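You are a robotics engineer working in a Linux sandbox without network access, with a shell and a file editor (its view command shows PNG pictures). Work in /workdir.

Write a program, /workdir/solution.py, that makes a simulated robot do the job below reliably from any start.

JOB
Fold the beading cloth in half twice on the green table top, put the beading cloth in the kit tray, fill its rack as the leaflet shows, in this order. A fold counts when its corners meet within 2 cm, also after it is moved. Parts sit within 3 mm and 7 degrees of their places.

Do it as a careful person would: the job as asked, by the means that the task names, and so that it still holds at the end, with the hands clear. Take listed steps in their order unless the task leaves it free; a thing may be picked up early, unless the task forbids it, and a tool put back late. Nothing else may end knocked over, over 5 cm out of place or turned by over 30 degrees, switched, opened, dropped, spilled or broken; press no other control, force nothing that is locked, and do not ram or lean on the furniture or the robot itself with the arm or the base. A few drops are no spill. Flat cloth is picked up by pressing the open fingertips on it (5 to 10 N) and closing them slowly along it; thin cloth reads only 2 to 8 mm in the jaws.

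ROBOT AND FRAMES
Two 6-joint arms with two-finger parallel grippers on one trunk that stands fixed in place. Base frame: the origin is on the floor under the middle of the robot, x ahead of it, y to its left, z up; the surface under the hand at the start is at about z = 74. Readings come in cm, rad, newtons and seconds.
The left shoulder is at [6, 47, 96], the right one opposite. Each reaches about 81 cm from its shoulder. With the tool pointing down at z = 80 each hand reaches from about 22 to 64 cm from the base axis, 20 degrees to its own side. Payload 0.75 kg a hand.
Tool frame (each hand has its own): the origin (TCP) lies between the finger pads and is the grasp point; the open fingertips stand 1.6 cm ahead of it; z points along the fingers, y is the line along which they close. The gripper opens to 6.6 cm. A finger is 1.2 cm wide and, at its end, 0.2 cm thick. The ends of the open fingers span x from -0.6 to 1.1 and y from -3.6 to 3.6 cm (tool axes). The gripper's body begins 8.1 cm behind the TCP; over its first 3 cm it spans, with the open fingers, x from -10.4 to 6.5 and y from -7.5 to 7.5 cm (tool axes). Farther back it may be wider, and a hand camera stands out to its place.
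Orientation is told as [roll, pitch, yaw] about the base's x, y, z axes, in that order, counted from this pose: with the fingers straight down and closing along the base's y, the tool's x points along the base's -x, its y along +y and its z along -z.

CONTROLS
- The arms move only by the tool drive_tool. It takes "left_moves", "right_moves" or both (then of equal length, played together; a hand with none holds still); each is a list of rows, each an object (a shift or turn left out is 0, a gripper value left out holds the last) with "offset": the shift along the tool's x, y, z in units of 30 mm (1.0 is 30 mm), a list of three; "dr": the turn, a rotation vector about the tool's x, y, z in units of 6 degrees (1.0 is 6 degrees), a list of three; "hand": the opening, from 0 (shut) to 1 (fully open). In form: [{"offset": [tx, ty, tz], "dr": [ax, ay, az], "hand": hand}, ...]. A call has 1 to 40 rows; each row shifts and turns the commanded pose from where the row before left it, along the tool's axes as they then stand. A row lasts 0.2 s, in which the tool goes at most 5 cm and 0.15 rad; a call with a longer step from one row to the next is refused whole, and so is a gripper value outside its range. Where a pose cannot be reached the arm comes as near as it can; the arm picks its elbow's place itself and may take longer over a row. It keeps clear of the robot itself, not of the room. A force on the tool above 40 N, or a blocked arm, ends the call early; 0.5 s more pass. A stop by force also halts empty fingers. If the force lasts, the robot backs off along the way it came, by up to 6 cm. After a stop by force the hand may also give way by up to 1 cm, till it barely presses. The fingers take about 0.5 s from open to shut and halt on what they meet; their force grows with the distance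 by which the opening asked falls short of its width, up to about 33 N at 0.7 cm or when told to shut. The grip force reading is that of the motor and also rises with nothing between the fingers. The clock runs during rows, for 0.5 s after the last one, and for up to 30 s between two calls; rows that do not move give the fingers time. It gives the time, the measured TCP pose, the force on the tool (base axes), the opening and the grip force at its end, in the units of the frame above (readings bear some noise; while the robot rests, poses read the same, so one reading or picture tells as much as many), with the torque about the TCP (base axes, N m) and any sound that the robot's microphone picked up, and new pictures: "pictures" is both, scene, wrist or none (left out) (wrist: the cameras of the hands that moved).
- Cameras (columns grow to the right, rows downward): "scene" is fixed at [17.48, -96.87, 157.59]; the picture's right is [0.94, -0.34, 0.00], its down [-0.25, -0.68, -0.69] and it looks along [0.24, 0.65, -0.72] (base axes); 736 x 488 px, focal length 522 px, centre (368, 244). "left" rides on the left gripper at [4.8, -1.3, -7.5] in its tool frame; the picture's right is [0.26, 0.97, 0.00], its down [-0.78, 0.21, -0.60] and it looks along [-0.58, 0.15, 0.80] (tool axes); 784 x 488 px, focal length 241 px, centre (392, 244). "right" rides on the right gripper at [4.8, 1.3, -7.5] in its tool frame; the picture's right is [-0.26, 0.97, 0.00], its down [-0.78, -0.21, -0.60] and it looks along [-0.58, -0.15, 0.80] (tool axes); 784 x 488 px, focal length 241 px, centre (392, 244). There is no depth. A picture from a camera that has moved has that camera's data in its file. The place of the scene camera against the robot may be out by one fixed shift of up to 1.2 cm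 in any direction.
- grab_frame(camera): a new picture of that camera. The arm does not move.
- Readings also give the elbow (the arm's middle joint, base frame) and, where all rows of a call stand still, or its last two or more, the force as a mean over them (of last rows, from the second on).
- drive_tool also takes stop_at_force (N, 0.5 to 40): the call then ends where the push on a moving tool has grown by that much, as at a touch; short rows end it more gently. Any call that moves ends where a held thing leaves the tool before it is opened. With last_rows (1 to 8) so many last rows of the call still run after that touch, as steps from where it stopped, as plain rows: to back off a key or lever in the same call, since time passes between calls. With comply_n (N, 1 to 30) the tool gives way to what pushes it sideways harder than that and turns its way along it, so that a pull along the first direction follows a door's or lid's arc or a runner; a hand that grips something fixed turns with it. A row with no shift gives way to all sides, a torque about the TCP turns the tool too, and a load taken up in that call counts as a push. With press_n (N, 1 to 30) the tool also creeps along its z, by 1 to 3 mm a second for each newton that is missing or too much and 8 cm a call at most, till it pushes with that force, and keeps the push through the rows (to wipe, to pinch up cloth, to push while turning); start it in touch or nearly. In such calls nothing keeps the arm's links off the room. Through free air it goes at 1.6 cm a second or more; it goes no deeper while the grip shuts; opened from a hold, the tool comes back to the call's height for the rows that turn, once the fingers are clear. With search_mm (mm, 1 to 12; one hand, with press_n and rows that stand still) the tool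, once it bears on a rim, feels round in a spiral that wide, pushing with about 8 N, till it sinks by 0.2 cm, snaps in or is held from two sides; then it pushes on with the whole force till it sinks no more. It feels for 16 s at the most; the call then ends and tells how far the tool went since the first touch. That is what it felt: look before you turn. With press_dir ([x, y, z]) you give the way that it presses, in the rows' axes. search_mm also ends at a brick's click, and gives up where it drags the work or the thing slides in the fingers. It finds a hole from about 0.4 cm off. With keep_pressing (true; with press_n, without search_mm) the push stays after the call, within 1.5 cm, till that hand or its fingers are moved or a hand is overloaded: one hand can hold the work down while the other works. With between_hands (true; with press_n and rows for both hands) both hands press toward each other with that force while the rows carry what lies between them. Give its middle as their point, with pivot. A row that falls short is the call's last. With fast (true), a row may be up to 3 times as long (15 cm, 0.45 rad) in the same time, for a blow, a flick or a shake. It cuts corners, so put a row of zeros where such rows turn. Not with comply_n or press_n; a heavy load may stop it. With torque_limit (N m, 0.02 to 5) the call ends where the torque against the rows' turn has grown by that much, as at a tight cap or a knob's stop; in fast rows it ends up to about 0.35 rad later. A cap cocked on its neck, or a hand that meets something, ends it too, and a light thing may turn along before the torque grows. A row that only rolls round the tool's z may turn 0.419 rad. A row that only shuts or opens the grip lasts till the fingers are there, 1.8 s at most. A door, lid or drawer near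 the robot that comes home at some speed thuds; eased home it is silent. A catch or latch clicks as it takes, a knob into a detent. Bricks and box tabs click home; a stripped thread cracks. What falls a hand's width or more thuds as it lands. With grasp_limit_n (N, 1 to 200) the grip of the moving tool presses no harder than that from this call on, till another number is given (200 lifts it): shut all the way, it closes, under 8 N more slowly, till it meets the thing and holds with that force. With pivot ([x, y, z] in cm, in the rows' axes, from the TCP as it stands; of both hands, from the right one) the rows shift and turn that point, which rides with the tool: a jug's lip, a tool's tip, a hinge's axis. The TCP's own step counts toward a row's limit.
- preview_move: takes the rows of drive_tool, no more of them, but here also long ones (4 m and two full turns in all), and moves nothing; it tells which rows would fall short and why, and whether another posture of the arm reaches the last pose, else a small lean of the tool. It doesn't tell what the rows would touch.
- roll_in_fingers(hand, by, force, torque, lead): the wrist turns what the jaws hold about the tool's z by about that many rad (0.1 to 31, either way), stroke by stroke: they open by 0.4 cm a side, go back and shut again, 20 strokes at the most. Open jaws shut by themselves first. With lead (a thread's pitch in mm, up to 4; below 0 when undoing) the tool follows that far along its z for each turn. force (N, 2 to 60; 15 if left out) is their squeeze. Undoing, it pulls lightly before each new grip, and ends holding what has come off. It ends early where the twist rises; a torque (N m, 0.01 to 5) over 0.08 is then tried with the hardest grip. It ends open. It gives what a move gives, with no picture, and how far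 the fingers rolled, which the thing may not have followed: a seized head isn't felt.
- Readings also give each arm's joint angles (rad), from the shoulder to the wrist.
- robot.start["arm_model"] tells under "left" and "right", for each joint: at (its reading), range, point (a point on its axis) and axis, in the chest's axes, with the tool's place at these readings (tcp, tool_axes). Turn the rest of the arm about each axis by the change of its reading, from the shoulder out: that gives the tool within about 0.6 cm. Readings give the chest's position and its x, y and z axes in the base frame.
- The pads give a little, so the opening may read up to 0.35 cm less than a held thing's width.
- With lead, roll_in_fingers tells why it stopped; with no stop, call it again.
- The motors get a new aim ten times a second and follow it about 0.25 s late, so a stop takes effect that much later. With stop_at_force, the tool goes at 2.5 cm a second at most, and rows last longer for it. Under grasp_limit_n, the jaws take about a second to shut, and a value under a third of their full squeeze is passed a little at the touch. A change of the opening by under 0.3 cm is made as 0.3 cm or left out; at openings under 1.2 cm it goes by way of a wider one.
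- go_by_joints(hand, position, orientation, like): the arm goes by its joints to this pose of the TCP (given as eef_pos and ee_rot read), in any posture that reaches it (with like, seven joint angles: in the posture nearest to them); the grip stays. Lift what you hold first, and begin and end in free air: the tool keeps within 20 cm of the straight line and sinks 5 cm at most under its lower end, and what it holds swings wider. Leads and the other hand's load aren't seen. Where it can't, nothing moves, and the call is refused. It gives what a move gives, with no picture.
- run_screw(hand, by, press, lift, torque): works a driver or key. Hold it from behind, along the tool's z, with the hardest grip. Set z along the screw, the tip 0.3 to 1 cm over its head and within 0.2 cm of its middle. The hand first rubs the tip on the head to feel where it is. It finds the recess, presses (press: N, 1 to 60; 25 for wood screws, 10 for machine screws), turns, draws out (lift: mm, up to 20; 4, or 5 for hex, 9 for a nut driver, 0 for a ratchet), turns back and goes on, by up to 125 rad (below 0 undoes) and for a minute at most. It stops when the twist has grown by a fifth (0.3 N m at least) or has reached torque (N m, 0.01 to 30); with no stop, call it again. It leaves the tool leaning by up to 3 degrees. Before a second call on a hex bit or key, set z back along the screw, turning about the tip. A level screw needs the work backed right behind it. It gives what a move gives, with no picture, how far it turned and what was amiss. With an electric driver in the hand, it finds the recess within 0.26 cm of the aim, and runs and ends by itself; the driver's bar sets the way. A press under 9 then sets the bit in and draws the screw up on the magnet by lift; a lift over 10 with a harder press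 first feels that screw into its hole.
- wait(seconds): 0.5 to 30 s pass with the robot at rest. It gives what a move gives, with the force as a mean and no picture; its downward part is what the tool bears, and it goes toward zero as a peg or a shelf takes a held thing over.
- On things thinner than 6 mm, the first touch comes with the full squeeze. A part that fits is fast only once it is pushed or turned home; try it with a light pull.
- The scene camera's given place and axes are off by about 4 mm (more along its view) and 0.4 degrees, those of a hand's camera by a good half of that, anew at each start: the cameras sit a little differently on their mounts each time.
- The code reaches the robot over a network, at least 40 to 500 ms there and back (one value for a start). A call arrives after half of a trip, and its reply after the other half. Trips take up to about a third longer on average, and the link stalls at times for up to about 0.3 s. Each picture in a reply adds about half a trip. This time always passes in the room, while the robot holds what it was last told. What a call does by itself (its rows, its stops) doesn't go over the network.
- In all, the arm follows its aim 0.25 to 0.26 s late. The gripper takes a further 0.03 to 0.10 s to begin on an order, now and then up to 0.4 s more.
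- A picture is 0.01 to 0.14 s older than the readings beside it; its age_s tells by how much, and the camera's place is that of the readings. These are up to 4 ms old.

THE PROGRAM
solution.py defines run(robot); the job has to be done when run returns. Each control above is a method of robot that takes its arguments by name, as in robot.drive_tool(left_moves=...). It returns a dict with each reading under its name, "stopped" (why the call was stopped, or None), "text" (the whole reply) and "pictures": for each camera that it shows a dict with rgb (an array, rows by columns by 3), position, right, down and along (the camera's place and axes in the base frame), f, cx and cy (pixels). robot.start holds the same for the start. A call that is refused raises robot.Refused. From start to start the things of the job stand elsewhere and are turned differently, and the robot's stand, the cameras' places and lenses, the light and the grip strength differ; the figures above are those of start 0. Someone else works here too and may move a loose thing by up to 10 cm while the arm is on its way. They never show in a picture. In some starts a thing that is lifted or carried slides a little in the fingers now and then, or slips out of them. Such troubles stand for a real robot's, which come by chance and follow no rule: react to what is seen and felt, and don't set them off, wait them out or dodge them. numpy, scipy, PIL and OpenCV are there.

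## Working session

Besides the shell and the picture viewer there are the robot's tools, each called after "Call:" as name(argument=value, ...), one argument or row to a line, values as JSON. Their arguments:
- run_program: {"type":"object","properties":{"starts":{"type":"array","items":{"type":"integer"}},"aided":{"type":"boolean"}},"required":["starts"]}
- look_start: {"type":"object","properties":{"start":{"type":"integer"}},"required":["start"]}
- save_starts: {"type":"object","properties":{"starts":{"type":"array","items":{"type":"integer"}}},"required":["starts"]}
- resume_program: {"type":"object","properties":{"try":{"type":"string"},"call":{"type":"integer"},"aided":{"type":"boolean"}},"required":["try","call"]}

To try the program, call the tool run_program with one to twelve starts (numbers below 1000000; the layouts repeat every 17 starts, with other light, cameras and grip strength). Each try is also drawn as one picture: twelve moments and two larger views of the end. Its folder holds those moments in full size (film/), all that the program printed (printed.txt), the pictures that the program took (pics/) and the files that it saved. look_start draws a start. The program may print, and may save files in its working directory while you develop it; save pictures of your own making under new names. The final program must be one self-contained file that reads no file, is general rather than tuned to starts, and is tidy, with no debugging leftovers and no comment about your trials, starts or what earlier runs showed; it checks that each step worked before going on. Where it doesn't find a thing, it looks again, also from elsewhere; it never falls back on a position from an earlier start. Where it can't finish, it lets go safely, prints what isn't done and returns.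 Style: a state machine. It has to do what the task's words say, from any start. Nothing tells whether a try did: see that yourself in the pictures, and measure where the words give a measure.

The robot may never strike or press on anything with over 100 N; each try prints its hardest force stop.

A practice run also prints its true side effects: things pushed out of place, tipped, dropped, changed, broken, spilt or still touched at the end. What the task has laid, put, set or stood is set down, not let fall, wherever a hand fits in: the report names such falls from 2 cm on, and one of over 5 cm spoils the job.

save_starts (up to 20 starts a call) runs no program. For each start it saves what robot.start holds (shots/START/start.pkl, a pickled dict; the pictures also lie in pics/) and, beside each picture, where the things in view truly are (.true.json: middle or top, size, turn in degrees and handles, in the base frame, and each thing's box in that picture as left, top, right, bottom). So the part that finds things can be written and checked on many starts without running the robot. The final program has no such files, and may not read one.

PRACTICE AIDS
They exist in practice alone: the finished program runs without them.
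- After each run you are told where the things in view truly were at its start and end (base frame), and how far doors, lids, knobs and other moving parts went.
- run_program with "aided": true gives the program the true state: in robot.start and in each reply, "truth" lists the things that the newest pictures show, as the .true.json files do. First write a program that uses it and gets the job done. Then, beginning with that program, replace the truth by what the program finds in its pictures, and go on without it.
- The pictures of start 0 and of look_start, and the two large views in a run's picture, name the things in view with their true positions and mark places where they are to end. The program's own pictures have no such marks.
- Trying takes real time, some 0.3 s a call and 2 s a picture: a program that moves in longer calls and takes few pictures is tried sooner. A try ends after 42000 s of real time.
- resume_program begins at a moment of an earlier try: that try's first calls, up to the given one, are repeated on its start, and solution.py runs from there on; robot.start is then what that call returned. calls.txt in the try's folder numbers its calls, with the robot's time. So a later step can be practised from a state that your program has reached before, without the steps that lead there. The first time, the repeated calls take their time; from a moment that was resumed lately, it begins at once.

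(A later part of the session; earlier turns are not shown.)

```bash
cd /workdir && cat src/i_job.py
```

```text
# ------------------------------------------------------------------ the job

class State(Enum):
    CALIBRATE = auto()
    FIND_TRAY = auto()
    INSPECT_CLOTH = auto()
    FIRST_FOLD = auto()
    SECOND_FOLD = auto()
    SMOOTH = auto()
    MAKE_ROOM = auto()
    STOW = auto()
    NEXT_PART = auto()
    SEARCH = auto()
    PICK = auto()
    SET_DOWN = auto()
    SEAT = auto()
    CHECK_RACK = auto()
    RECOVER = auto()
    FINISH = auto()


class Job:
    """The state machine: each state is the method of its name and returns the next state."""

    TRIES = {State.INSPECT_CLOTH: 24, State.NEXT_PART: 30, State.PICK: 14, State.RECOVER: 8}

    def __init__(self, robot):
        self.robot, self.rig = robot, Rig(robot)
        self.world, self.folder, self.handler = self.rig.world, Folder(self.rig), Handler(self.rig)
        self.cloth = self.view = None  # the cloth as last seen, and the right hand's view of it
        self.centre, self.folds = None, 0  # where the cloth is expected, and with how many folds
        self.folded = self.stowed = False
        self.part = None  # the name of the part whose turn it is
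        self.tries = Counter()

    def run(self):
        state = State.CALIBRATE
        try:
            while state is not State.FINISH:
                dbg("STATE", state.name, self.part or "")  #DBG
                self.tries[state, self.part] += 1
                if self.tries[state, self.part] > self.TRIES.get(state, 6):
                    raise Trouble(f"the step '{state.name.lower().replace('_', ' ')}' keeps failing")
                try:
                    state = getattr(self, state.name.lower())()
                except (Interrupted, self.robot.Refused) as event:
                    dbg("EVENT", event)  #DBG
                    state = State.RECOVER
        except Trouble as trouble:
            print(f"Stopping: {trouble}.")
        self.finish()

    def calibrate(self):
        rig, world = self.rig, self.world
        rig.drive({side: [{"hand": 1.0}] for side in SIDES}, pictures="both")
        for side in SIDES:
            shot = View(rig.reply["pictures"][side]), rig.opening(side)
            world.mount[side] = mounted_camera(side, fit_mount(side, [shot]))
        if not world.find_table([View(rig.reply["pictures"]["scene"])] + [rig.view(side) for side in SIDES]):
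            rig.move({side: [PARKED[side]] for side in SIDES})
            return State.CALIBRATE
        return State.FIND_TRAY

    def find_tray(self):
        rig, world = self.rig, self.world
        views = [rig.view(side) for side in SIDES if side in rig.reply["pictures"] and not world.tray_found]
        x, y = ((28, -27), (22, -38), (34, -16))[(self.tries[State.FIND_TRAY, self.part] - 1) % 3]
        ways = {side: [self.handler.raised(side, *rig.pose(side))] for side in SIDES}
        ways["left"].append((np.array([33.0, 20.0, 96.0]), attitude(-0.3)))
        ways["right"].append((np.array([x, y, 96.0]), attitude(0)))
        world.tray_found = False
        views += rig.look(ways).values()
        before = world.state, world.spread, world.rest
        for pose in world.search_tray(views):
            world.state, world.spread, world.rest = (item.copy() for item in before)
            world.set_tray(pose)
            if rig.view("right").tray_share > 0.35:
                break
        else:
            world.state, world.spread, world.rest = before
            world.tray_found = False
            return State.FIND_TRAY
        dbg("table", world.table, "tray", world.tray)  #DBG
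        if self.centre is None:
            self.cloth = Cloth(views, at_height(world.table, 0.0) - AHEAD * 8)
            self.centre = self.cloth.centre
            if self.cloth.folds == 0:
                return State.FIRST_FOLD
        return State.NEXT_PART if self.stowed else State.INSPECT_CLOTH

    def inspect_cloth(self):
        """Look at the cloth and choose the step that it needs next."""
        cloth, self.view = self.folder.look(self.centre, self.folds)
        dbg("CLOTH", cloth.folds, cloth.size, round(cloth.area), cloth.centre, self.centre, cloth.sure * 1); corners(self.rig, f"look{self.folds}")  #DBG
        if cloth.area < 100:
            self.centre = None
            return State.FIND_TRAY
        expected = cloth.folds == self.folds and norm((cloth.centre - self.centre)[:2]) < 4
        self.cloth, self.centre = cloth, cloth.centre
        if not expected:
            self.folds = cloth.folds if cloth.folds is not None else int(np.argmin(abs(cloth.area - np.array([1000, 520, 260]))))
            return State.INSPECT_CLOTH
        self.folded = cloth.folds == 2
        if not self.folded:
            return (State.FIRST_FOLD, State.SECOND_FOLD)[cloth.folds]
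        if self.world.in_tray(cloth.corners).all():
            self.stowed = True
            return State.NEXT_PART
        if cloth.has_ear(self.view) and self.tries[State.SMOOTH, None] < 2:
            return State.SMOOTH
        return State.MAKE_ROOM if self.folder.lack_of_room(cloth) > 1.5 else State.STOW

    def expect(self, centre, folds):
        """After a move with the cloth: where to look for it and for how many folds."""
        if centre is not None:
            self.centre, self.folds = centre, folds
        return State.INSPECT_CLOTH

    def first_fold(self):
        return self.expect(self.folder.first_fold(self.cloth), 1)

    def second_fold(self):
        return self.expect(self.folder.second_fold(self.cloth, self.view), 2)

    def smooth(self):
        self.folder.smooth(self.cloth)
        return State.INSPECT_CLOTH

    def make_room(self):
        return self.expect(self.folder.draw_away(self.cloth), 2)

    def stow(self):
        return self.expect(self.folder.stow(self.cloth), 2)

    def holder(self):
        return next((side for side in SIDES if self.rig.held[side]), None)

    def next_part(self):
        """Choose the leaflet's next part and the step that it needs."""
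        self.part = next((name for name in SEATS if name not in self.world.filled), None)
        side = self.holder()
        if side:
            straight = self.rig.held[side].axis[2] < -0.9
            return State.SEAT if side == "right" and straight else State.SET_DOWN
        if self.part is None:
            return State.CHECK_RACK
        return State.PICK if self.part in self.handler.known else State.SEARCH

    def search(self):
        return State.PICK if self.handler.search(self.part) else State.CHECK_RACK

    def pick(self):
        self.handler.pick(self.part)
        return State.NEXT_PART

    def set_down(self):
        self.handler.set_down(self.holder())
        return State.NEXT_PART

    def seat(self):
        handler, name = self.handler, self.rig.held["right"].name
        if not handler.over_rack():
            return State.FIND_TRAY
        if not handler.insert():
            return State.NEXT_PART
        self.world.filled.add(name)
        return State.NEXT_PART if handler.sits(name, handler.release("right")) else State.CHECK_RACK

    def check_rack(self):
        """Count anew what sits in the rack."""
        view = self.handler.view_of_rack()
        if view.tray_share < 0.35:
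            return State.FIND_TRAY
        self.world.filled = {name for name in SEATS if self.handler.sits(name, view)}
        return State.FINISH if len(self.world.filled) == len(SEATS) else State.NEXT_PART

    def recover(self):
        """After a cut-short move: free the hands from the cloth, lift them and look anew."""
        rig = self.rig
        for side in SIDES:
            if not self.stowed:
                rig.jaws(side, 4.2)
            rig.catch_up(side)
            rig.drive(rig.rows({side: [self.handler.raised(side, *rig.pose(side))]}, step=2.0))
            rig.untangle(side)
        if not self.world.tray_found:
            return State.FIND_TRAY if self.world.table_found else State.CALIBRATE
        return State.NEXT_PART if self.stowed else State.INSPECT_CLOTH

    def finish(self):
        """Set down what is held, clear the hands away and tell what is not done."""
        rig = self.rig
        try:
            if self.holder():
                self.handler.set_down(self.holder())
            rig.move({side: [self.handler.raised(side, *rig.pose(side)), (*PARKED[side], JAW)] for side in SIDES})
        except (Trouble, Interrupted, self.robot.Refused) as event:
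            print(f"The hands could not be cleared away: {event}.")
        undone = ["fold the cloth twice"] * (not self.folded) + ["put the cloth in the tray"] * (not self.stowed)
        undone += [f"put the {name} in the rack" for name in SEATS if name not in self.world.filled]
        print("Not done: " + ", ".join(undone) + "." if undone else "The job is done.")
        dbg("UNDONE", undone)  #DBG


def run(robot):
    Job(robot).run()
def corners(rig, tag=""):  #DBG
    for t in [t for t in (rig.truth or []) if t["name"] == "beading cloth"][:1]:  #DBG
        dbg(tag, "TRUE", t["own_corners"], t["top_z"], t["lies_open"])  #DBG
def run(robot):  #DBG
    try:  #DBG
        Job(robot).run()  #DBG
    except Exception:  #DBG
        import traceback; dbg("CRASH", traceback.format_exc()[-700:].replace("\n", " | "))  #DBG
```

```bash
cd /workdir && cat src/h_handle.py
```

```text
def hand_points(opening):
    """Points all over the outside of a gripper, in the tool frame."""
    hulls = [place_finger(hull, opening, sign) for hull in FINGER_HULLS for sign in (1, -1)] + list(BODY_HULLS)
    points = np.vstack([np.linspace(hull[:, None], hull[None], 7).reshape(-1, 3) for hull in hulls])
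    return np.unique(points.round(1), axis=0)


class Handler:
    """Finds the loose parts, picks them up, stands them on the table and seats them in the rack."""

    CLEAR_Z = 84.0  # carried at this height, a part's foot passes over everything
    HOVER_Z = 84.0  # the TCP's height for a close look
    REACH = 58.0
    LOOKOUTS = (("left", 30, 30, 98), ("left", 42, 32, 98), ("left", 54, 32, 96), ("right", 30, -10, 96),
                ("left", 36, 48, 98), ("right", 44, -16, 96), ("right", 26, -36, 94), ("left", 22, 20, 96),
                ("left", 52, 50, 96), ("right", 44, -46, 96))

    def __init__(self, rig):
        self.rig, self.world = rig, rig.world
        self.known = {}  # the loose parts as last seen

    def note(self, view):
        """Remember the loose parts that a picture shows, and return them."""
        taken = self.world.filled | {part.name for part in self.rig.held.values() if part}
        found = find_parts(view, self.world, [name for name in SEATS if name not in taken])
        for name, part in found.items():
            old = self.known.get(name)
            if not old or part.range < max(old.range, 25) or norm(part.middle - old.middle) > 5:
                self.known[name] = part
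        dbg("     found", *[f"{n} {p.middle[:2]} {'' if p.upright else 'LYING'} {p.score:.1f};" for n, p in found.items()])  #DBG
        return found

    def search(self, name):
        """Look around until the part shows; returns whether it did."""
        for side, *spot in self.LOOKOUTS:
            if name in self.note(self.travel(side, np.array(spot, float), attitude(0), JAW)):
                return True
        return False

    def raised(self, side, p, R):
        """This pose, lifted until the hand and what it holds pass over everything."""
        part, body = self.rig.held[side], np.vstack(BODY_HULLS) @ R[2]
        ends = [R[2] @ part.at(z) - part.radius * norm((R @ part.axis)[:2]) for z in (0, part.height)] if part else []
        return at_height(p, max(p[2], self.CLEAR_Z - min(-TIP, *body, *ends))), R

    def hover(self, p, R):
        """The pose from which the fingers go straight ahead to this one."""
        return p + R[:, 2] * min((self.HOVER_Z - p[2]) / min(R[2, 2], -0.5), 0.0), R

    def travel(self, side, p, R, *jaw):
        """Go up, across and down to a pose while the other hand makes way; returns the view from there."""
        rig, other = self.rig, SIDES[side == "left"]
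        up, over = self.raised(side, *rig.pose(side)), self.raised(side, p, R)
        shift, swing = over[0] - up[0], turn_between(up[1], R)
        direct = all(wrist_is_easy(side, up[0] + t * shift, turn(t * swing) @ up[1]) for t in np.linspace(0.1, 0.9, 9))
        ways = {side: [up, up if direct else PARKED[side], (*over, *jaw), over, (p, R)]}
        if norm(rig.pose(other)[0] - PARKED[other][0]) > 6:
            ways[other] = [self.raised(other, *rig.pose(other))] * 2 + [PARKED[other]] * 3
        rig.move(ways, rest=1, pictures="wrist")
        rig.catch_up(side)
        return rig.view(side)

    def easiest(self, side, poses, opening, name):
        """Of these poses, the one that suits the arm and leaves the hand room; None where none will do."""
        others = [part for part in self.known.values() if part.name != name] + self.world.on_rack()
        hand, rated = hand_points(opening), []
        for p, R in poses:
            way = ((p, R), self.raised(side, p, R), self.raised(side, *self.hover(p, R)))
            if stretch(side, p, R) > self.REACH:
                continue
            if not all(stretch(side, *pose) < self.REACH + 1.5 and wrist_is_easy(side, *pose) for pose in way):
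                continue
            points = p + hand @ R.T
            room = min([1.2] + [-part.depth_of(points).max() for part in others if norm(part.middle - p) < 18])
            if room > 0.1 and (points[:, 2] - self.world.floor(points) > np.where(hand[:, 2] < -6.9, 0.7, -0.15)).all():
                twist = abs(wrap(heading(R[:, 1]) - np.pi / 2 - heading(p - shoulder(side))))
                rated.append((0.15 * twist + 1.5 * np.arccos(min(-R[2, 2], 1.0)) - room, p, R))
        return min(rated, key=lambda item: item[0])[1:] if rated else None

    @staticmethod
    def width(part):
        return 2 * part.radius + 2.2

    def grip(self, part, R):
        """Where the TCP goes to take a part: the fingertips stay above the ground, and above the rack later on."""
        sunk = max(RACK_Z - SEATS[part.name][1], 0.0)
        p = part.at(max(part.height - 1.7, 0.85 * sunk + 1.35)) - R @ PAD
        tips = p[2] + FINGER_EDGES[:, 0] @ R[2]
        return p + UP * max(0.0, float(self.world.floor(part.middle)) + 0.3 - tips.min())

    def best_grip(self, part, side, axes):
        pose = self.easiest(side, [(self.grip(part, R), R) for R in axes], self.width(part), part.name)
        return pose and (side, pose[1])

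    def righting_grip(self, part):
        """A hand and its axes for taking a lying part at such a slant that it can be stood up, or None."""
        axes = [attitude(heading(part.axis) + flip, lean, heading(-part.axis))
                for flip in (0, np.pi) for lean in np.radians(np.arange(34, 57, 4))]
        axes = [R for R in axes if ((self.grip(part, R) + np.vstack(BODY_HULLS) @ R.T - part.foot) @ part.axis).min() > 1.2]
        return self.best_grip(part, "right", axes) or self.best_grip(part, "left", axes)

    def plan(self, part):
        """The hand and the tool axes for taking a part, or None."""
        def axes(*leans):
            yaws = np.radians(np.arange(0, 360, 15)) if part.upright else heading(part.axis) + np.array([0, np.pi])
            return [attitude(yaw, lean, yaw) for yaw in yaws for lean in np.radians(leans)]

        return (not part.upright and self.righting_grip(part)
                or self.best_grip(part, "right", axes(0))
                or self.best_grip(part, "left", axes(0, 6, 12, 18, 24, 30, -12, -24))
                or self.best_grip(part, "right", axes(8, 16, 24, 32, -12, -24)))

    def pick(self, name):
        """Take a known part; returns the hand that holds it, or None where that has to be tried anew."""
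        rig, part = self.rig, self.known[name]
        plan = self.plan(part)
        if not plan:
            del self.known[name]
            return None
        side, R = plan
        seen = self.note(self.travel(side, *self.hover(self.grip(part, R), R), self.width(part))).get(name)
        if not seen:
            del self.known[name]
            return None
        if norm(seen.middle - part.middle) > 2.5 or seen.axis @ part.axis < 0.98 or not self.best_grip(seen, side, [R]):
            return None
        for _ in range(3):
            p = self.grip(seen, R)
            rig.settle({side: self.hover(p, R)}, within=0.3, tries=2, rise=1.8)
            view = rig.look({side: [(p, R)]}, step=2.0, rest=1)[side]
            seen, share = settled_on_edges(seen.matched(view, (AHEAD, LEFT)), view)
            off = self.grip(seen, R) - rig.pose(side)[0]
            dbg("AT", name, side, off @ R, "%.2f" % share, "lean %.0f" % np.degrees(np.arccos(-R[2, 2])))  #DBG
            if share > 0.25 and (abs(at_height(off, 0.0) @ R) < [0.4, 0.6, 1.0]).all():
                break
            rig.move({side: [(self.hover(*rig.pose(side))[0] + UP, R)]}, step=2.0)
        else:
            return None
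        if off[2] < -0.3:
            rig.catch_up(side)
            rig.move({side: [(rig.pose(side)[0] + UP * 0.7 * off[2], R)]}, rest=1)
        held = seen.into(*rig.pose(side))
        rig.jaws(side, 0.0)
        del self.known[name]
        if abs(rig.opening(side) - (2 * part.radius - 0.2)) > 0.5:
            self.release(side, self.width(part))
            return None
        rig.held[side] = Part(name, held.foot * [1, 0, 1], held.axis * [1, 0, 1])  # the pads centre it
        rig.catch_up(side)
        return side

    def release(self, side, width=JAW - 0.3):
        """Open the jaws, lift the hand clear and return its view."""
        rig = self.rig
        rig.held[side] = None
        rig.jaws(side, width)
        p, R = rig.pose(side)
        rig.catch_up(side)
        rig.move({side: [(p + UP * 2, R), (at_height(p, max(p[2] + 4, self.HOVER_Z + 2)), R)]}, step=2.0, rest=1, pictures="wrist")
        return rig.view(side)

    def placing(self, side, spot, yaw, upright=True):
        """The pose, with about this yaw, in which the held part stands, or lies, with its foot at a spot."""
        part, R = self.rig.held[side], self.rig.pose(side)[1]
        R = turn_onto(R @ part.axis, UP if upright else unit(at_height(R @ part.axis, 0.0))) @ R
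        R = turn(UP * (yaw + np.pi / 2 - heading(R[:, 1]))) @ R
        return spot + UP * (0.0 if upright else part.radius) - R @ part.foot, R

    def sink(self, side, depth, force):
        """Press the held part down until it has sunk this deep or sinks no more."""
        goal = self.rig.pose(side)[0][2] - depth
        for _ in range(5):
            before = self.rig.pose(side)[0][2]
            self.rig.press({side: int(np.clip(5 * (before - goal) + 3, 5, 18))}, force)
            if self.rig.pose(side)[0][2] < goal + 0.15 or self.rig.pose(side)[0][2] > before - 0.15:
                break

    def clear_spots(self):
        """Free places on the table for a part from this hand, the best first; both hands' ground comes first."""
        spots = level_grid((24, -30), (56, 40), 2.0, TABLE_Z).reshape(-1, 3)
        free = self.world.on_table(spots, 5.0) & ~self.world.in_tray(spots, 7.0)
        for part in self.known.values():
            free &= norm(spots - at_height(part.middle, TABLE_Z)) > 7.0
        spots = spots[free]
        far = np.max([norm((spots - shoulder(hand))[:, :2]) for hand in SIDES], axis=0)
        return spots[np.argsort(np.maximum(far, 55.0) + 0.05 * abs(spots[:, 0] - 38))]

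    def resting_place(self, side):
        """A spot, a yaw, and whether the held part can stand there or has to be laid down for a better grip."""
        part = self.rig.held[side]
        for upright in (True, False):
            for spot in self.clear_spots()[:150:2]:
                poses = [self.placing(side, spot, yaw, upright) for yaw in np.radians(np.arange(0, 360, 15))]
                poses = [pose for pose in poses if upright or self.righting_grip(part.out_of(*pose))]
                pose = self.easiest(side, poses, JAW, part.name)
                if pose:
                    return spot, heading(pose[1][:, 1]) - np.pi / 2, upright
                if upright and part.axis[2] > -0.4:  # held across the fingers
                    break
        raise Trouble(f"there is no room to set down the {part.name}")

    def set_down(self, side):
        """Set the held part down on the table where the right hand reaches it."""
        rig = self.rig
        spot, *how = self.resting_place(side)
        self.travel(side, *self.placing(side, spot + UP * 3.0, *how))
        rig.move({side: [self.placing(side, spot + UP * 0.8, *how)]}, step=1.5, rest=1)
        self.sink(side, rig.pose(side)[0][2] - self.placing(side, spot, *how)[0][2] + 0.1, 3)
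        part = rig.held[side].out_of(*rig.pose(side))
        dbg("STOOD", part.name, part.foot, np.degrees(part.axis[:2]))  #DBG
        self.known[part.name] = Part(part.name, at_height(part.foot, TABLE_Z)) if part.upright else part
        self.note(self.release(side))

    def over_seat(self, z, aside=0.0):
        """The right hand's pose that holds its part upright over its place, with the camera on the rack's empty side."""
        tray, name = self.world.tray, self.rig.held["right"].name
        return self.placing("right", from_frame(tray, [RACK_X + aside, SEATS[name][0], z]), tray[2] + np.pi / 2)

    def miss(self):
        """How far the foot of the right hand's part is from its place."""
        part = self.rig.held["right"].out_of(*self.rig.pose("right"))
        return part.foot - self.world.seat(part.name).foot

    def line_up(self, z):
        """Bring the part's foot exactly over its place; returns False where it has slid in the fingers."""
        for _ in range(4):
            self.rig.settle({"right": self.over_seat(z)}, tries=1, rise=1.7, pictures="wrist")
            if self.rig.view("right", refit=False).slid:
                return False
            dbg("OVER", self.miss(), np.degrees(self.rig.held["right"].out_of(*self.rig.pose("right")).axis[:2]))  #DBG
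            if norm(self.miss()[:2]) < 0.09:
                break
        return True

    def over_rack(self):
        """Carry the right hand's part to its place; returns whether the tray is where it was."""
        self.world.doubt_tray(0.15)
        return self.travel("right", *self.over_seat(PIN_Z + 1.7, aside=2.2)).tray_share > 0.35

    def insert(self):
        """One try at pressing the right hand's part home; returns whether it is there."""
        rig = self.rig
        _, floor, entry = SEATS[rig.held["right"].name]
        if not self.line_up(entry + 0.8):
            return False
        self.sink("right", self.miss()[2], 4)
        dbg("PRESSED", rig.held["right"].name, self.miss(), "tips %.2f" % (rig.tip("right")[2] - RACK_Z))  #DBG
        if self.miss()[2] > entry - floor - 0.5:
            rig.press({"right": 3}, 5, search_mm=3)
            dbg("SEARCHED", self.miss(), rig.reply["text"][-200:].replace("\n", " "))  #DBG
        if 0.5 < self.miss()[2] < entry - floor - 0.3:
            self.sink("right", self.miss()[2], 8)
            dbg("FORCED", self.miss())  #DBG
        self.world.doubt_tray(0.3)
        if self.miss()[2] < 0.5:
            return True
        p, R = rig.pose("right")
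        rig.move({"right": [(p + UP * (entry + 2.5 - floor - self.miss()[2]), R)]}, step=1.5)
        return False

    def sits(self, name, view):
        """Whether a picture shows a part in its place."""
        seat = self.world.seat(name)
        part, share = seat.matched(view, (AHEAD, LEFT)).fitted(view, (0.2, 0.2, 0.2, 0.03, 0.03, 0.002))
        votes, in_sight = part.match(view)
        dbg("SITS", name, part.foot - seat.foot, np.degrees(part.axis[:2]), "%.2f %.1f/%.1f" % (share, votes, in_sight))  #DBG
        return share > 0.2 and votes > -0.3 * in_sight and norm(part.middle - seat.middle) < 0.8

    def view_of_rack(self):
        """The right hand's view of the whole rack from the front."""
        tray = self.world.tray
        self.world.doubt_tray(0.5)
        return self.travel("right", from_frame(tray, [-2.0, 0.0, 89.0]), attitude(tray[2]), JAW)
```

```bash
cd /workdir && cat src/a_base.py src/b_view.py
```

```text
"""Fold the beading cloth twice, lay it in the kit tray and fill the tray's rack.

The arms' readings are several degrees off, so each hand calibrates itself on
the edges of the table and the tray, and every grasp and insertion is guided
by the hand's own camera.  Lengths are in cm and in the base frame.
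"""
from collections import Counter
from enum import Enum, auto
from functools import cached_property

import cv2
import numpy as np
from scipy.spatial.transform import Rotation
import pickle, time  #DBG
T0 = time.time()  #DBG
np.set_printoptions(precision=2, suppress=True, linewidth=170)  #DBG
def dbg(*a):  #DBG
    with open("log.txt", "a") as f:  #DBG
        print(*a, file=f)  #DBG

# ---------------------------------------------------------------- the robot

SIDES = ("left", "right")
SIGN = {"left": 1.0, "right": -1.0}
AHEAD, LEFT, UP = np.eye(3)
POINTING_DOWN = np.diag([-1.0, 1.0, -1.0])
UPPER_ARM, FOREARM, HAND = 30.58, 30.0, 19.97
JAW = 6.6  # widest opening
TIP = 1.65  # fingertips ahead of the TCP
PAD = np.array([0.25, 0.0, 0.8])  # the middle between the pads
USUAL_POSTURE = [0.65, 0.3, 0.0, 1.4, 0.0, 1.45, 0.65]
PARKED = {side: (np.array([31.0, 29.0 * SIGN[side], 96.0]), POINTING_DOWN) for side in SIDES}

# The right hand's camera in its tool frame; the left one is its mirror image.
CAMERA_AT = np.array([4.76, 1.27, -7.52])
CAMERA_AXES = np.array([[-0.2555, 0.9668, 0.0], [-0.7756, -0.205, -0.597], [-0.5772, -0.1525, 0.8022]]).T

# The +y finger of a shut hand: its straight edges, and two hulls that cover it.
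FINGER_EDGES = np.array([[[0.764, 0.063, 1.730], [1.310, 1.359, -1.068]],
                         [[-0.189, 0.012, 1.559], [-2.084, 0.532, -3.722]]])
FINGER_HULLS = (np.array([[0.76, 0.06, 1.75], [-0.19, 0.0, 1.58], [1.9, 2.5, -3.9], [-2.55, 0.6, -5.7],
                          [-2.0, 0.9, -6.0], [1.9, 0.6, -4.5], [-1.9, 2.4, -3.9]]),
                np.array([[2.3, 2.9, -4.2], [2.4, 1.9, -4.25], [2.95, 2.2, -5.07], [2.86, 2.5, -5.3],
                          [2.6, 2.65, -5.7], [2.1, 2.65, -7.0], [-2.0, 0.9, -6.0], [-2.0, 0.9, -9.0],
                          [-2.0, 2.9, -4.2]]))

# The undersides of the gripper's rail, camera and housing.
BODY_HULLS = tuple(np.array([[x, y, z] for x in xs for y in (-half, half)])
                   for xs, half, z in (((-3.5, 3.5), 7.5, -8.0), ((3.5, 6.5), 3.5, -7.0), ((-10.4, -3.5), 2.5, -10.0)))

# --------------------------------------------------------------- the things

TABLE_Z = 74.0
TABLE_HALF = np.array([30.0, 60.0])

# The tray's frame starts at the middle of the rack's outer edge, x into the tray.
TRAY_LENGTH, TRAY_HALF, RACK_DEPTH = 32.0, 12.0, 8.0
RACK_Z, RIM_Z, TRAY_FLOOR_Z = TABLE_Z + 2.5, TABLE_Z + 2.1, TABLE_Z + 0.5
WELL, WELL_HALF = np.array([20.0, 0.0]), 11.3  # where the cloth goes
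RACK_X, PIN_Y, PIN_Z = 3.53, -5.23, RACK_Z + 4.6
HOLES = {"red tube": (9.91, 1.25), "green tube": (6.02, 1.25), "blue tube": (2.135, 1.25),
         "needle case": (-1.555, 0.84), "wax": (-9.49, 1.79)}  # y and radius

# Each part's place (y, height of its foot, height of the way in), in the order of the leaflet's steps.
SEATS = {**{name: (HOLES[name][0], RACK_Z - 1.85, RACK_Z) for name in list(HOLES)[:4]},
         "purple bobbin": (PIN_Y, RACK_Z - 0.1, PIN_Z), "black bobbin": (PIN_Y, RACK_Z + 2.1, PIN_Z),
         "wax": (HOLES["wax"][0], RACK_Z - 1.85, RACK_Z)}

# Each part's height and its sections (from, to, radius, look).
SHAPES = {**{f"{colour} tube": (6.4, ((0.23, 5.23, 1.1, f"{colour} beads"), (5.23, 6.3, 1.22, colour)))
             for colour in ("red", "green", "blue")},
          "needle case": (6.5, ((0.28, 6.3, 0.775, "brown"),)),
          **{f"{colour} bobbin": (2.2, ((0.26, 1.8, 1.37, colour), (1.8, 2.18, 1.35, "white")))
             for colour in ("purple", "black")},
          "wax": (3.4, ((0.15, 3.23, 1.73, "yellow"),)),
          "pin": (4.6, ((0.0, 4.6, 0.35, "brown"),))}

CLOTH_SIDE = 32.3


class Trouble(Exception):
    """A step did not work out and the job cannot go on."""


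class Interrupted(Exception):
    """A move was cut short, or a held thing has left the fingers: time to look again."""


# ----------------------------------------------------------------- geometry

def norm(v):
    return np.linalg.norm(v, axis=-1)


def unit(v):
    v = np.asarray(v, float)
    return v / np.maximum(norm(v), 1e-9)[..., None]


def turn(vector):
    return Rotation.from_rotvec(vector).as_matrix()


def turn_between(a, b):
    """Rotation vector, in the outer frame, that takes orientation a to b."""
    return Rotation.from_matrix(b @ a.T).as_rotvec()


def turn_onto(a, b):
    """The least rotation that takes direction a to b."""
    return turn(unit(np.cross(a, b)) * np.arccos(np.clip(a @ b, -1, 1)))


def heading(v):
    return float(np.arctan2(v[1], v[0]))


def toward(angle):
    return np.array([np.cos(angle), np.sin(angle), 0.0])


def wrap(angle, period=2 * np.pi):
    return (angle + period / 2) % period - period / 2


def at_height(p, z):
    return np.array([p[0], p[1], z], float)


def attitude(yaw, lean=0.0, lean_to=0.0):
    """Tool axes with this yaw, the fingers leaning from straight down toward heading lean_to."""
    return turn(np.cross(toward(lean_to), UP) * lean) @ turn(UP * yaw) @ POINTING_DOWN


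def circle(centre, radius, axis=UP, count=24):
    """Points and tangents of a circle that runs anticlockwise about its axis."""
    u = unit(np.cross([0.31, 0.95, 0.02], axis))
    v = np.cross(axis, u)
    a = np.linspace(0, 2 * np.pi, count, endpoint=False)[:, None]
    return centre + radius * (np.cos(a) * u + np.sin(a) * v), np.cos(a) * v - np.sin(a) * u


def segment(a, b, count):
    """Points and tangents along a straight edge."""
    a, b = np.asarray(a, float), np.asarray(b, float)
    t = (np.arange(count)[:, None] + 0.5) / count
    return a + t * (b - a), np.tile(unit(b - a), (count, 1))


def from_frame(frame, points):
    """Points given in a frame (x, y, yaw) on the table, as seen in the base frame."""
    return np.asarray(points, float) @ turn(UP * frame[2]).T + [frame[0], frame[1], 0.0]


def into_frame(frame, points):
    return (np.asarray(points, float) - [frame[0], frame[1], 0.0]) @ turn(UP * frame[2])


def shoulder(side):
    return np.array([6.0, 47.0 * SIGN[side], 96.0])


def stretch(side, p, R):
    """Distance from shoulder to wrist that this tool pose needs."""
    return float(norm(p - R[:, 2] * HAND - shoulder(side)))


def reaching(side, tip, R, axis, most=57.5):
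    """A pose with the fingertips at tip, leaning about axis just enough to be in reach."""
    for angle in np.radians(np.arange(0, 61, 2)):
        poses = [(tip - Q[:, 2] * TIP, Q) for Q in (turn(axis * s * angle) @ R for s in (1, -1))]
        best = min(poses, key=lambda pose: stretch(side, *pose))
        if stretch(side, *best) < most:
            break
    return best


def arm_joints(side, p, R):
    """Axes and places of the six joints for a tool pose."""
    base, wrist = shoulder(side), p - R[:, 2] * HAND
    across = unit(np.cross(UP, wrist - base))
    span = min(stretch(side, p, R), UPPER_ARM + FOREARM - 0.01)
    rise = np.arccos((UPPER_ARM ** 2 + span ** 2 - FOREARM ** 2) / (2 * UPPER_ARM * span))
    elbow = base + UPPER_ARM * turn(-across * rise) @ unit(wrist - base)
    forearm = unit(wrist - elbow)
    axes = [UP, across, across, forearm, unit(np.cross(forearm, R[:, 2])), R[:, 2]]
    return np.array(axes), np.array([base, base, elbow, wrist, wrist, wrist])


def wrist_is_easy(side, p, R):
    """Whether this tool pose keeps the wrist clear of its straight, singular posture and of its stops."""
    _, across, _, forearm, bend, _ = arm_joints(side, p, R)[0]
    return -0.45 < forearm @ R[:, 2] < 0.93 and bend @ across > -0.3 and bend @ R[:, 1] > -0.6


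def project(points, centre, axes, lens):
    q = (np.asarray(points, float) - centre) @ axes
    return q[..., :2] / np.maximum(q[..., 2:], 0.3) * lens[0] + lens[1:]


def robust_fit(misfit, x, mean, precision, scale, rounds=4):
    """Gauss-Newton on misfit(x) with Cauchy weights and a Gaussian prior.

    Returns x and the information that the misfits alone hold about it.
    """
    information = np.zeros_like(precision)
    for _ in range(rounds):
        e = misfit(x)
        J = np.array([misfit(x + d) - e for d in np.eye(len(x)) * 1e-5]).T / 1e-5
        w = 1.0 / (scale ** 2 + e ** 2)
        information = J.T @ (J * w[:, None])
        x = x - np.linalg.solve(information + precision, J.T @ (e * w) + precision @ (x - mean))
    return x, information


# ----------------------------------------------------------------- pictures

def sample(image, uv):
    """Bilinear samples of an image at an array of pixel positions."""
    uv = np.asarray(uv, np.float32)
    flat = uv.reshape(uv.shape[0], -1, 2)
    out = cv2.remap(image, flat[..., 0], flat[..., 1], cv2.INTER_LINEAR, borderMode=cv2.BORDER_REPLICATE)
    return out.reshape(uv.shape[:-1] + image.shape[2:])


def scan(image, uv, normal, reach):
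    """Find the steepest rise of an image along each normal, within reach pixels.

    For a colour image it is the steepest change.  Returns offsets and strengths.
    """
    reach = np.broadcast_to(reach, len(uv))[:, None]
    far = np.ceil(reach.max()) + 1.5
    s = np.arange(-far, far + 0.1, 0.5)
    along = normal[:, None, ::-1] * [-1, 1]
    line = uv[:, None] + normal[:, None] * s[None, :, None]
    profile = sum(sample(image, line + k * along) for k in (-1, 0, 1)) / 3
    rise, s = profile[:, 4:] - profile[:, :-4], s[2:-2]
    if rise.ndim == 3:
        rise = norm(rise)
    best = np.argmax(rise * (1 - 0.4 * (s / reach) ** 2) * (abs(s) <= reach), axis=1).clip(1, len(s) - 2)
    a, b, c = (rise[np.arange(len(uv)), best + k] for k in (-1, 0, 1))
    shift = np.clip(0.5 * (a - c) / np.minimum(a - 2 * b + c, -1e-6), -1, 1)
    return s[best] + 0.5 * shift, b * ((b >= a) & (b >= c))


class View:
    """A picture with its camera's pose and its colours measured against the table's green."""

    def __init__(self, picture, green=(-0.085, -0.2)):
        self.lens = np.array([picture["f"], picture["cx"] - 0.5, picture["cy"] - 0.5])
        self.centre = np.array(picture["position"], float)
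        self.axes = np.array([picture["right"], picture["down"], picture["along"]], float).T
        self.rgb = cv2.GaussianBlur(picture["rgb"].astype(np.float32), (0, 0), 0.7)
        log = np.log(self.rgb + 10)
        red, blue = log[..., 0] - log[..., 1], log[..., 2] - log[..., 1]
        for width in (0.1, 0.05):
            table = (abs(red - green[0]) < 0.7 * width) & (abs(blue - green[1]) < width) & (self.rgb[..., 1] > 70)
            if table.sum() > 3000:
                green = (float(np.median(red[table])), float(np.median(blue[table])))
        self.green = green
        self.level = float(np.median(self.rgb[..., 1][table])) if table.sum() > 3000 else 170.0
        self.glare = np.clip((self.rgb[..., 0] - 244) / 9, 0, 1)  # where the red is clipped, it is truly stronger
        self.red, self.blue, self.light = red - green[0] + 0.12 * self.glare, blue - green[1], log.mean(axis=2)
        self.tint = np.minimum(np.hypot(self.red, 0.7 * self.blue), 0.2)
        self.blind = np.zeros(red.shape, np.uint8)
        self.slid = False  # whether the held part shows elsewhere than before
        self.rack_fit, self.tray_share = 0, 0.0  # how many hole edges, and what share of the tray's, were found

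    def pixel(self, points):
        return project(points, self.centre, self.axes, self.lens)

    def on_plane(self, uv, z):
        """Where the rays of these pixels meet the level plane at height z."""
        uv = np.asarray(uv, float)
        ray = np.concatenate([(uv - self.lens[1:]) / self.lens[0], np.ones(uv.shape[:-1] + (1,))], -1) @ self.axes.T
        return self.centre + ray * (z - self.centre[2]) / np.minimum(ray[..., 2:], -1e-3)

    def open_at(self, uv):
        """Which pixels lie in the picture and clear of the fingers."""
        u, v = np.round(uv[..., 0]).astype(int), np.round(uv[..., 1]).astype(int)
        rows, columns = self.blind.shape
        inside = (u > 2) & (u < columns - 3) & (v > 2) & (v < rows - 3)
        return inside & (self.blind[v.clip(0, rows - 1), u.clip(0, columns - 1)] == 0)

    def sees(self, points):
        return self.open_at(self.pixel(points)) & ((points - self.centre) @ self.axes[:, 2] > 1.5)

    def edge_normals(self, points, tangents):
        """Pixels of edge points and the normals to their left in the picture."""
        uv = self.pixel(points)
        along = unit(self.pixel(points + 0.01 * tangents) - uv)
        return uv, along[:, ::-1] * [1, -1]

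    def from_above(self, image, grid):
        """An image resampled at a grid of points, and where the grid is in sight."""
        return sample(image.astype(np.float32), self.pixel(grid)), self.sees(grid)

    def is_table(self):
        return (self.tint < 0.075) & (self.rgb[..., 1] > 0.25 * self.level)

    def is_cloth(self):
        r, b = self.red, self.blue
        return (r > 0.36) & (b < -0.2 + 0.11 * self.glare) & (r - b > 0.75 - 0.25 * self.glare) & (r + b < 0.55) & (r + b > -0.2)

    def is_wood(self):
        return (self.red > 0.085) & (self.red < 0.4) & (self.blue < 0.08 + 0.08 * self.glare) & (self.rgb[..., 1] > 0.4 * self.level)

    @cached_property
    def looks(self):
        """For each look that a part can have: 1 where a pixel has it, down to -1 where it has not."""
        r, b = self.red, self.blue
        bright = np.log((self.rgb.max(axis=2) + 10) / (self.level + 10))
        shade = self.is_table() & (bright < -0.2)
        tests = {  # the plain colour, then what a glint or the glass makes of it
            "red": ((r > 0.62) & (b > -0.12), (r > 0.28) & (b > 0.05) & (b < 0.3)),
            "green": ((r < -0.25) & (b < -0.12) & (bright > -0.8), (r < -0.09) & (b < -0.02)),
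            "blue": ((b > 0.38) & (r < 0.05) & (bright > -0.8), (b > 0.3) & (r < 0.05)),
            "purple": ((r > 0.18) & (b > 0.3), False),
            "yellow": ((b < -0.3) & (r > 0.08) & (r < 0.42), (b < -0.17) & (r > 0.08) & (r < 0.42) & (bright > 0)),
            "white": ((r > 0.05) & (r < 0.2) & (b > 0.02) & (b < 0.25) & (bright > -0.7) | (self.rgb.min(axis=2) > 235), False),
            "black": ((bright < -1.0) & (abs(r) < 0.2) & (abs(b) < 0.22), False),
            "brown": ((r > 0.08) & (r < 0.6) & (b > -0.4) & (b < 0.17) & (bright < -0.3),
                      (r > 0.12) & (r < 0.6) & (abs(b) < 0.17) & (bright < 0.05)),
            "red beads": ((r > 0.06) & (abs(b) < 0.25), False),
            "green beads": ((r < -0.05) & (b < -0.03), False),
            "blue beads": ((b > 0.05) & (r < 0.06), False)}
        looks = {}
        for look, (plain, faint) in tests.items():
            mirrors = shade & (look == "brown" or look.endswith("beads"))
            looks[look] = np.select([plain, faint & ~plain, mirrors], [1.0, 0.5, -0.15], -1.0).astype(np.float32)
        return looks


def level_grid(low, high, cell, z):
    """Points of a level grid, rows along x and columns along y."""
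    x, y = np.meshgrid(np.arange(low[0], high[0], cell), np.arange(low[1], high[1], cell), indexing="ij")
    return np.stack([x, y, np.full(x.shape, z)], axis=-1)


def place_finger(points, opening, sign):
    return (points + [0.0, opening / 2, 0.0]) * [1.0, sign, 1.0]


def mounted_camera(side, error):
    """A hand camera's place and axes in the tool frame, given the error of its mount."""
    mirror = np.array([1.0, -SIGN[side], 1.0])
    axes = mirror[:, None] * CAMERA_AXES * [mirror[1], 1.0, 1.0]
    return CAMERA_AT * mirror + error[:3], turn(error[3:]) @ Rotation.from_matrix(axes).as_matrix()


def fit_mount(side, shots):
    """The error of a camera's mount, from the finger edges in (view, opening) pairs."""
    error = np.zeros(6)
    precision = np.diag(np.array([0.2, 0.2, 0.2, 0.003, 0.003, 0.003]) ** -2.0)
    for reach in (14, 9, 5, 3, 2):
        found = []
        for view, opening in shots:
            view.centre, view.axes = mounted_camera(side, error)
            for sign in (1, -1):
                edges = place_finger(FINGER_EDGES, opening, sign)
                for a, b in (*edges, edges[:, 0]):
                    points, tangents = segment(a, b, int(3 + 4 * norm(b - a)))
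                    uv, normal = view.edge_normals(points, tangents)
                    normal *= np.sign(normal[0] @ (uv[0] - view.pixel(edges.mean(axis=(0, 1)))))
                    offset, strength = scan(np.log(view.rgb.mean(axis=2) + 40), uv, normal, reach)
                    found.append(np.hstack([points, uv + normal * offset[:, None], normal])[strength > 0.15])
        points, uv, normal = np.split(np.vstack(found), [3, 5], axis=1)
        error, _ = robust_fit(
            lambda e: ((project(points, *mounted_camera(side, e), shots[0][0].lens) - uv) * normal).sum(axis=1),
            error, np.zeros(6), precision, reach / 4)
    return error
```

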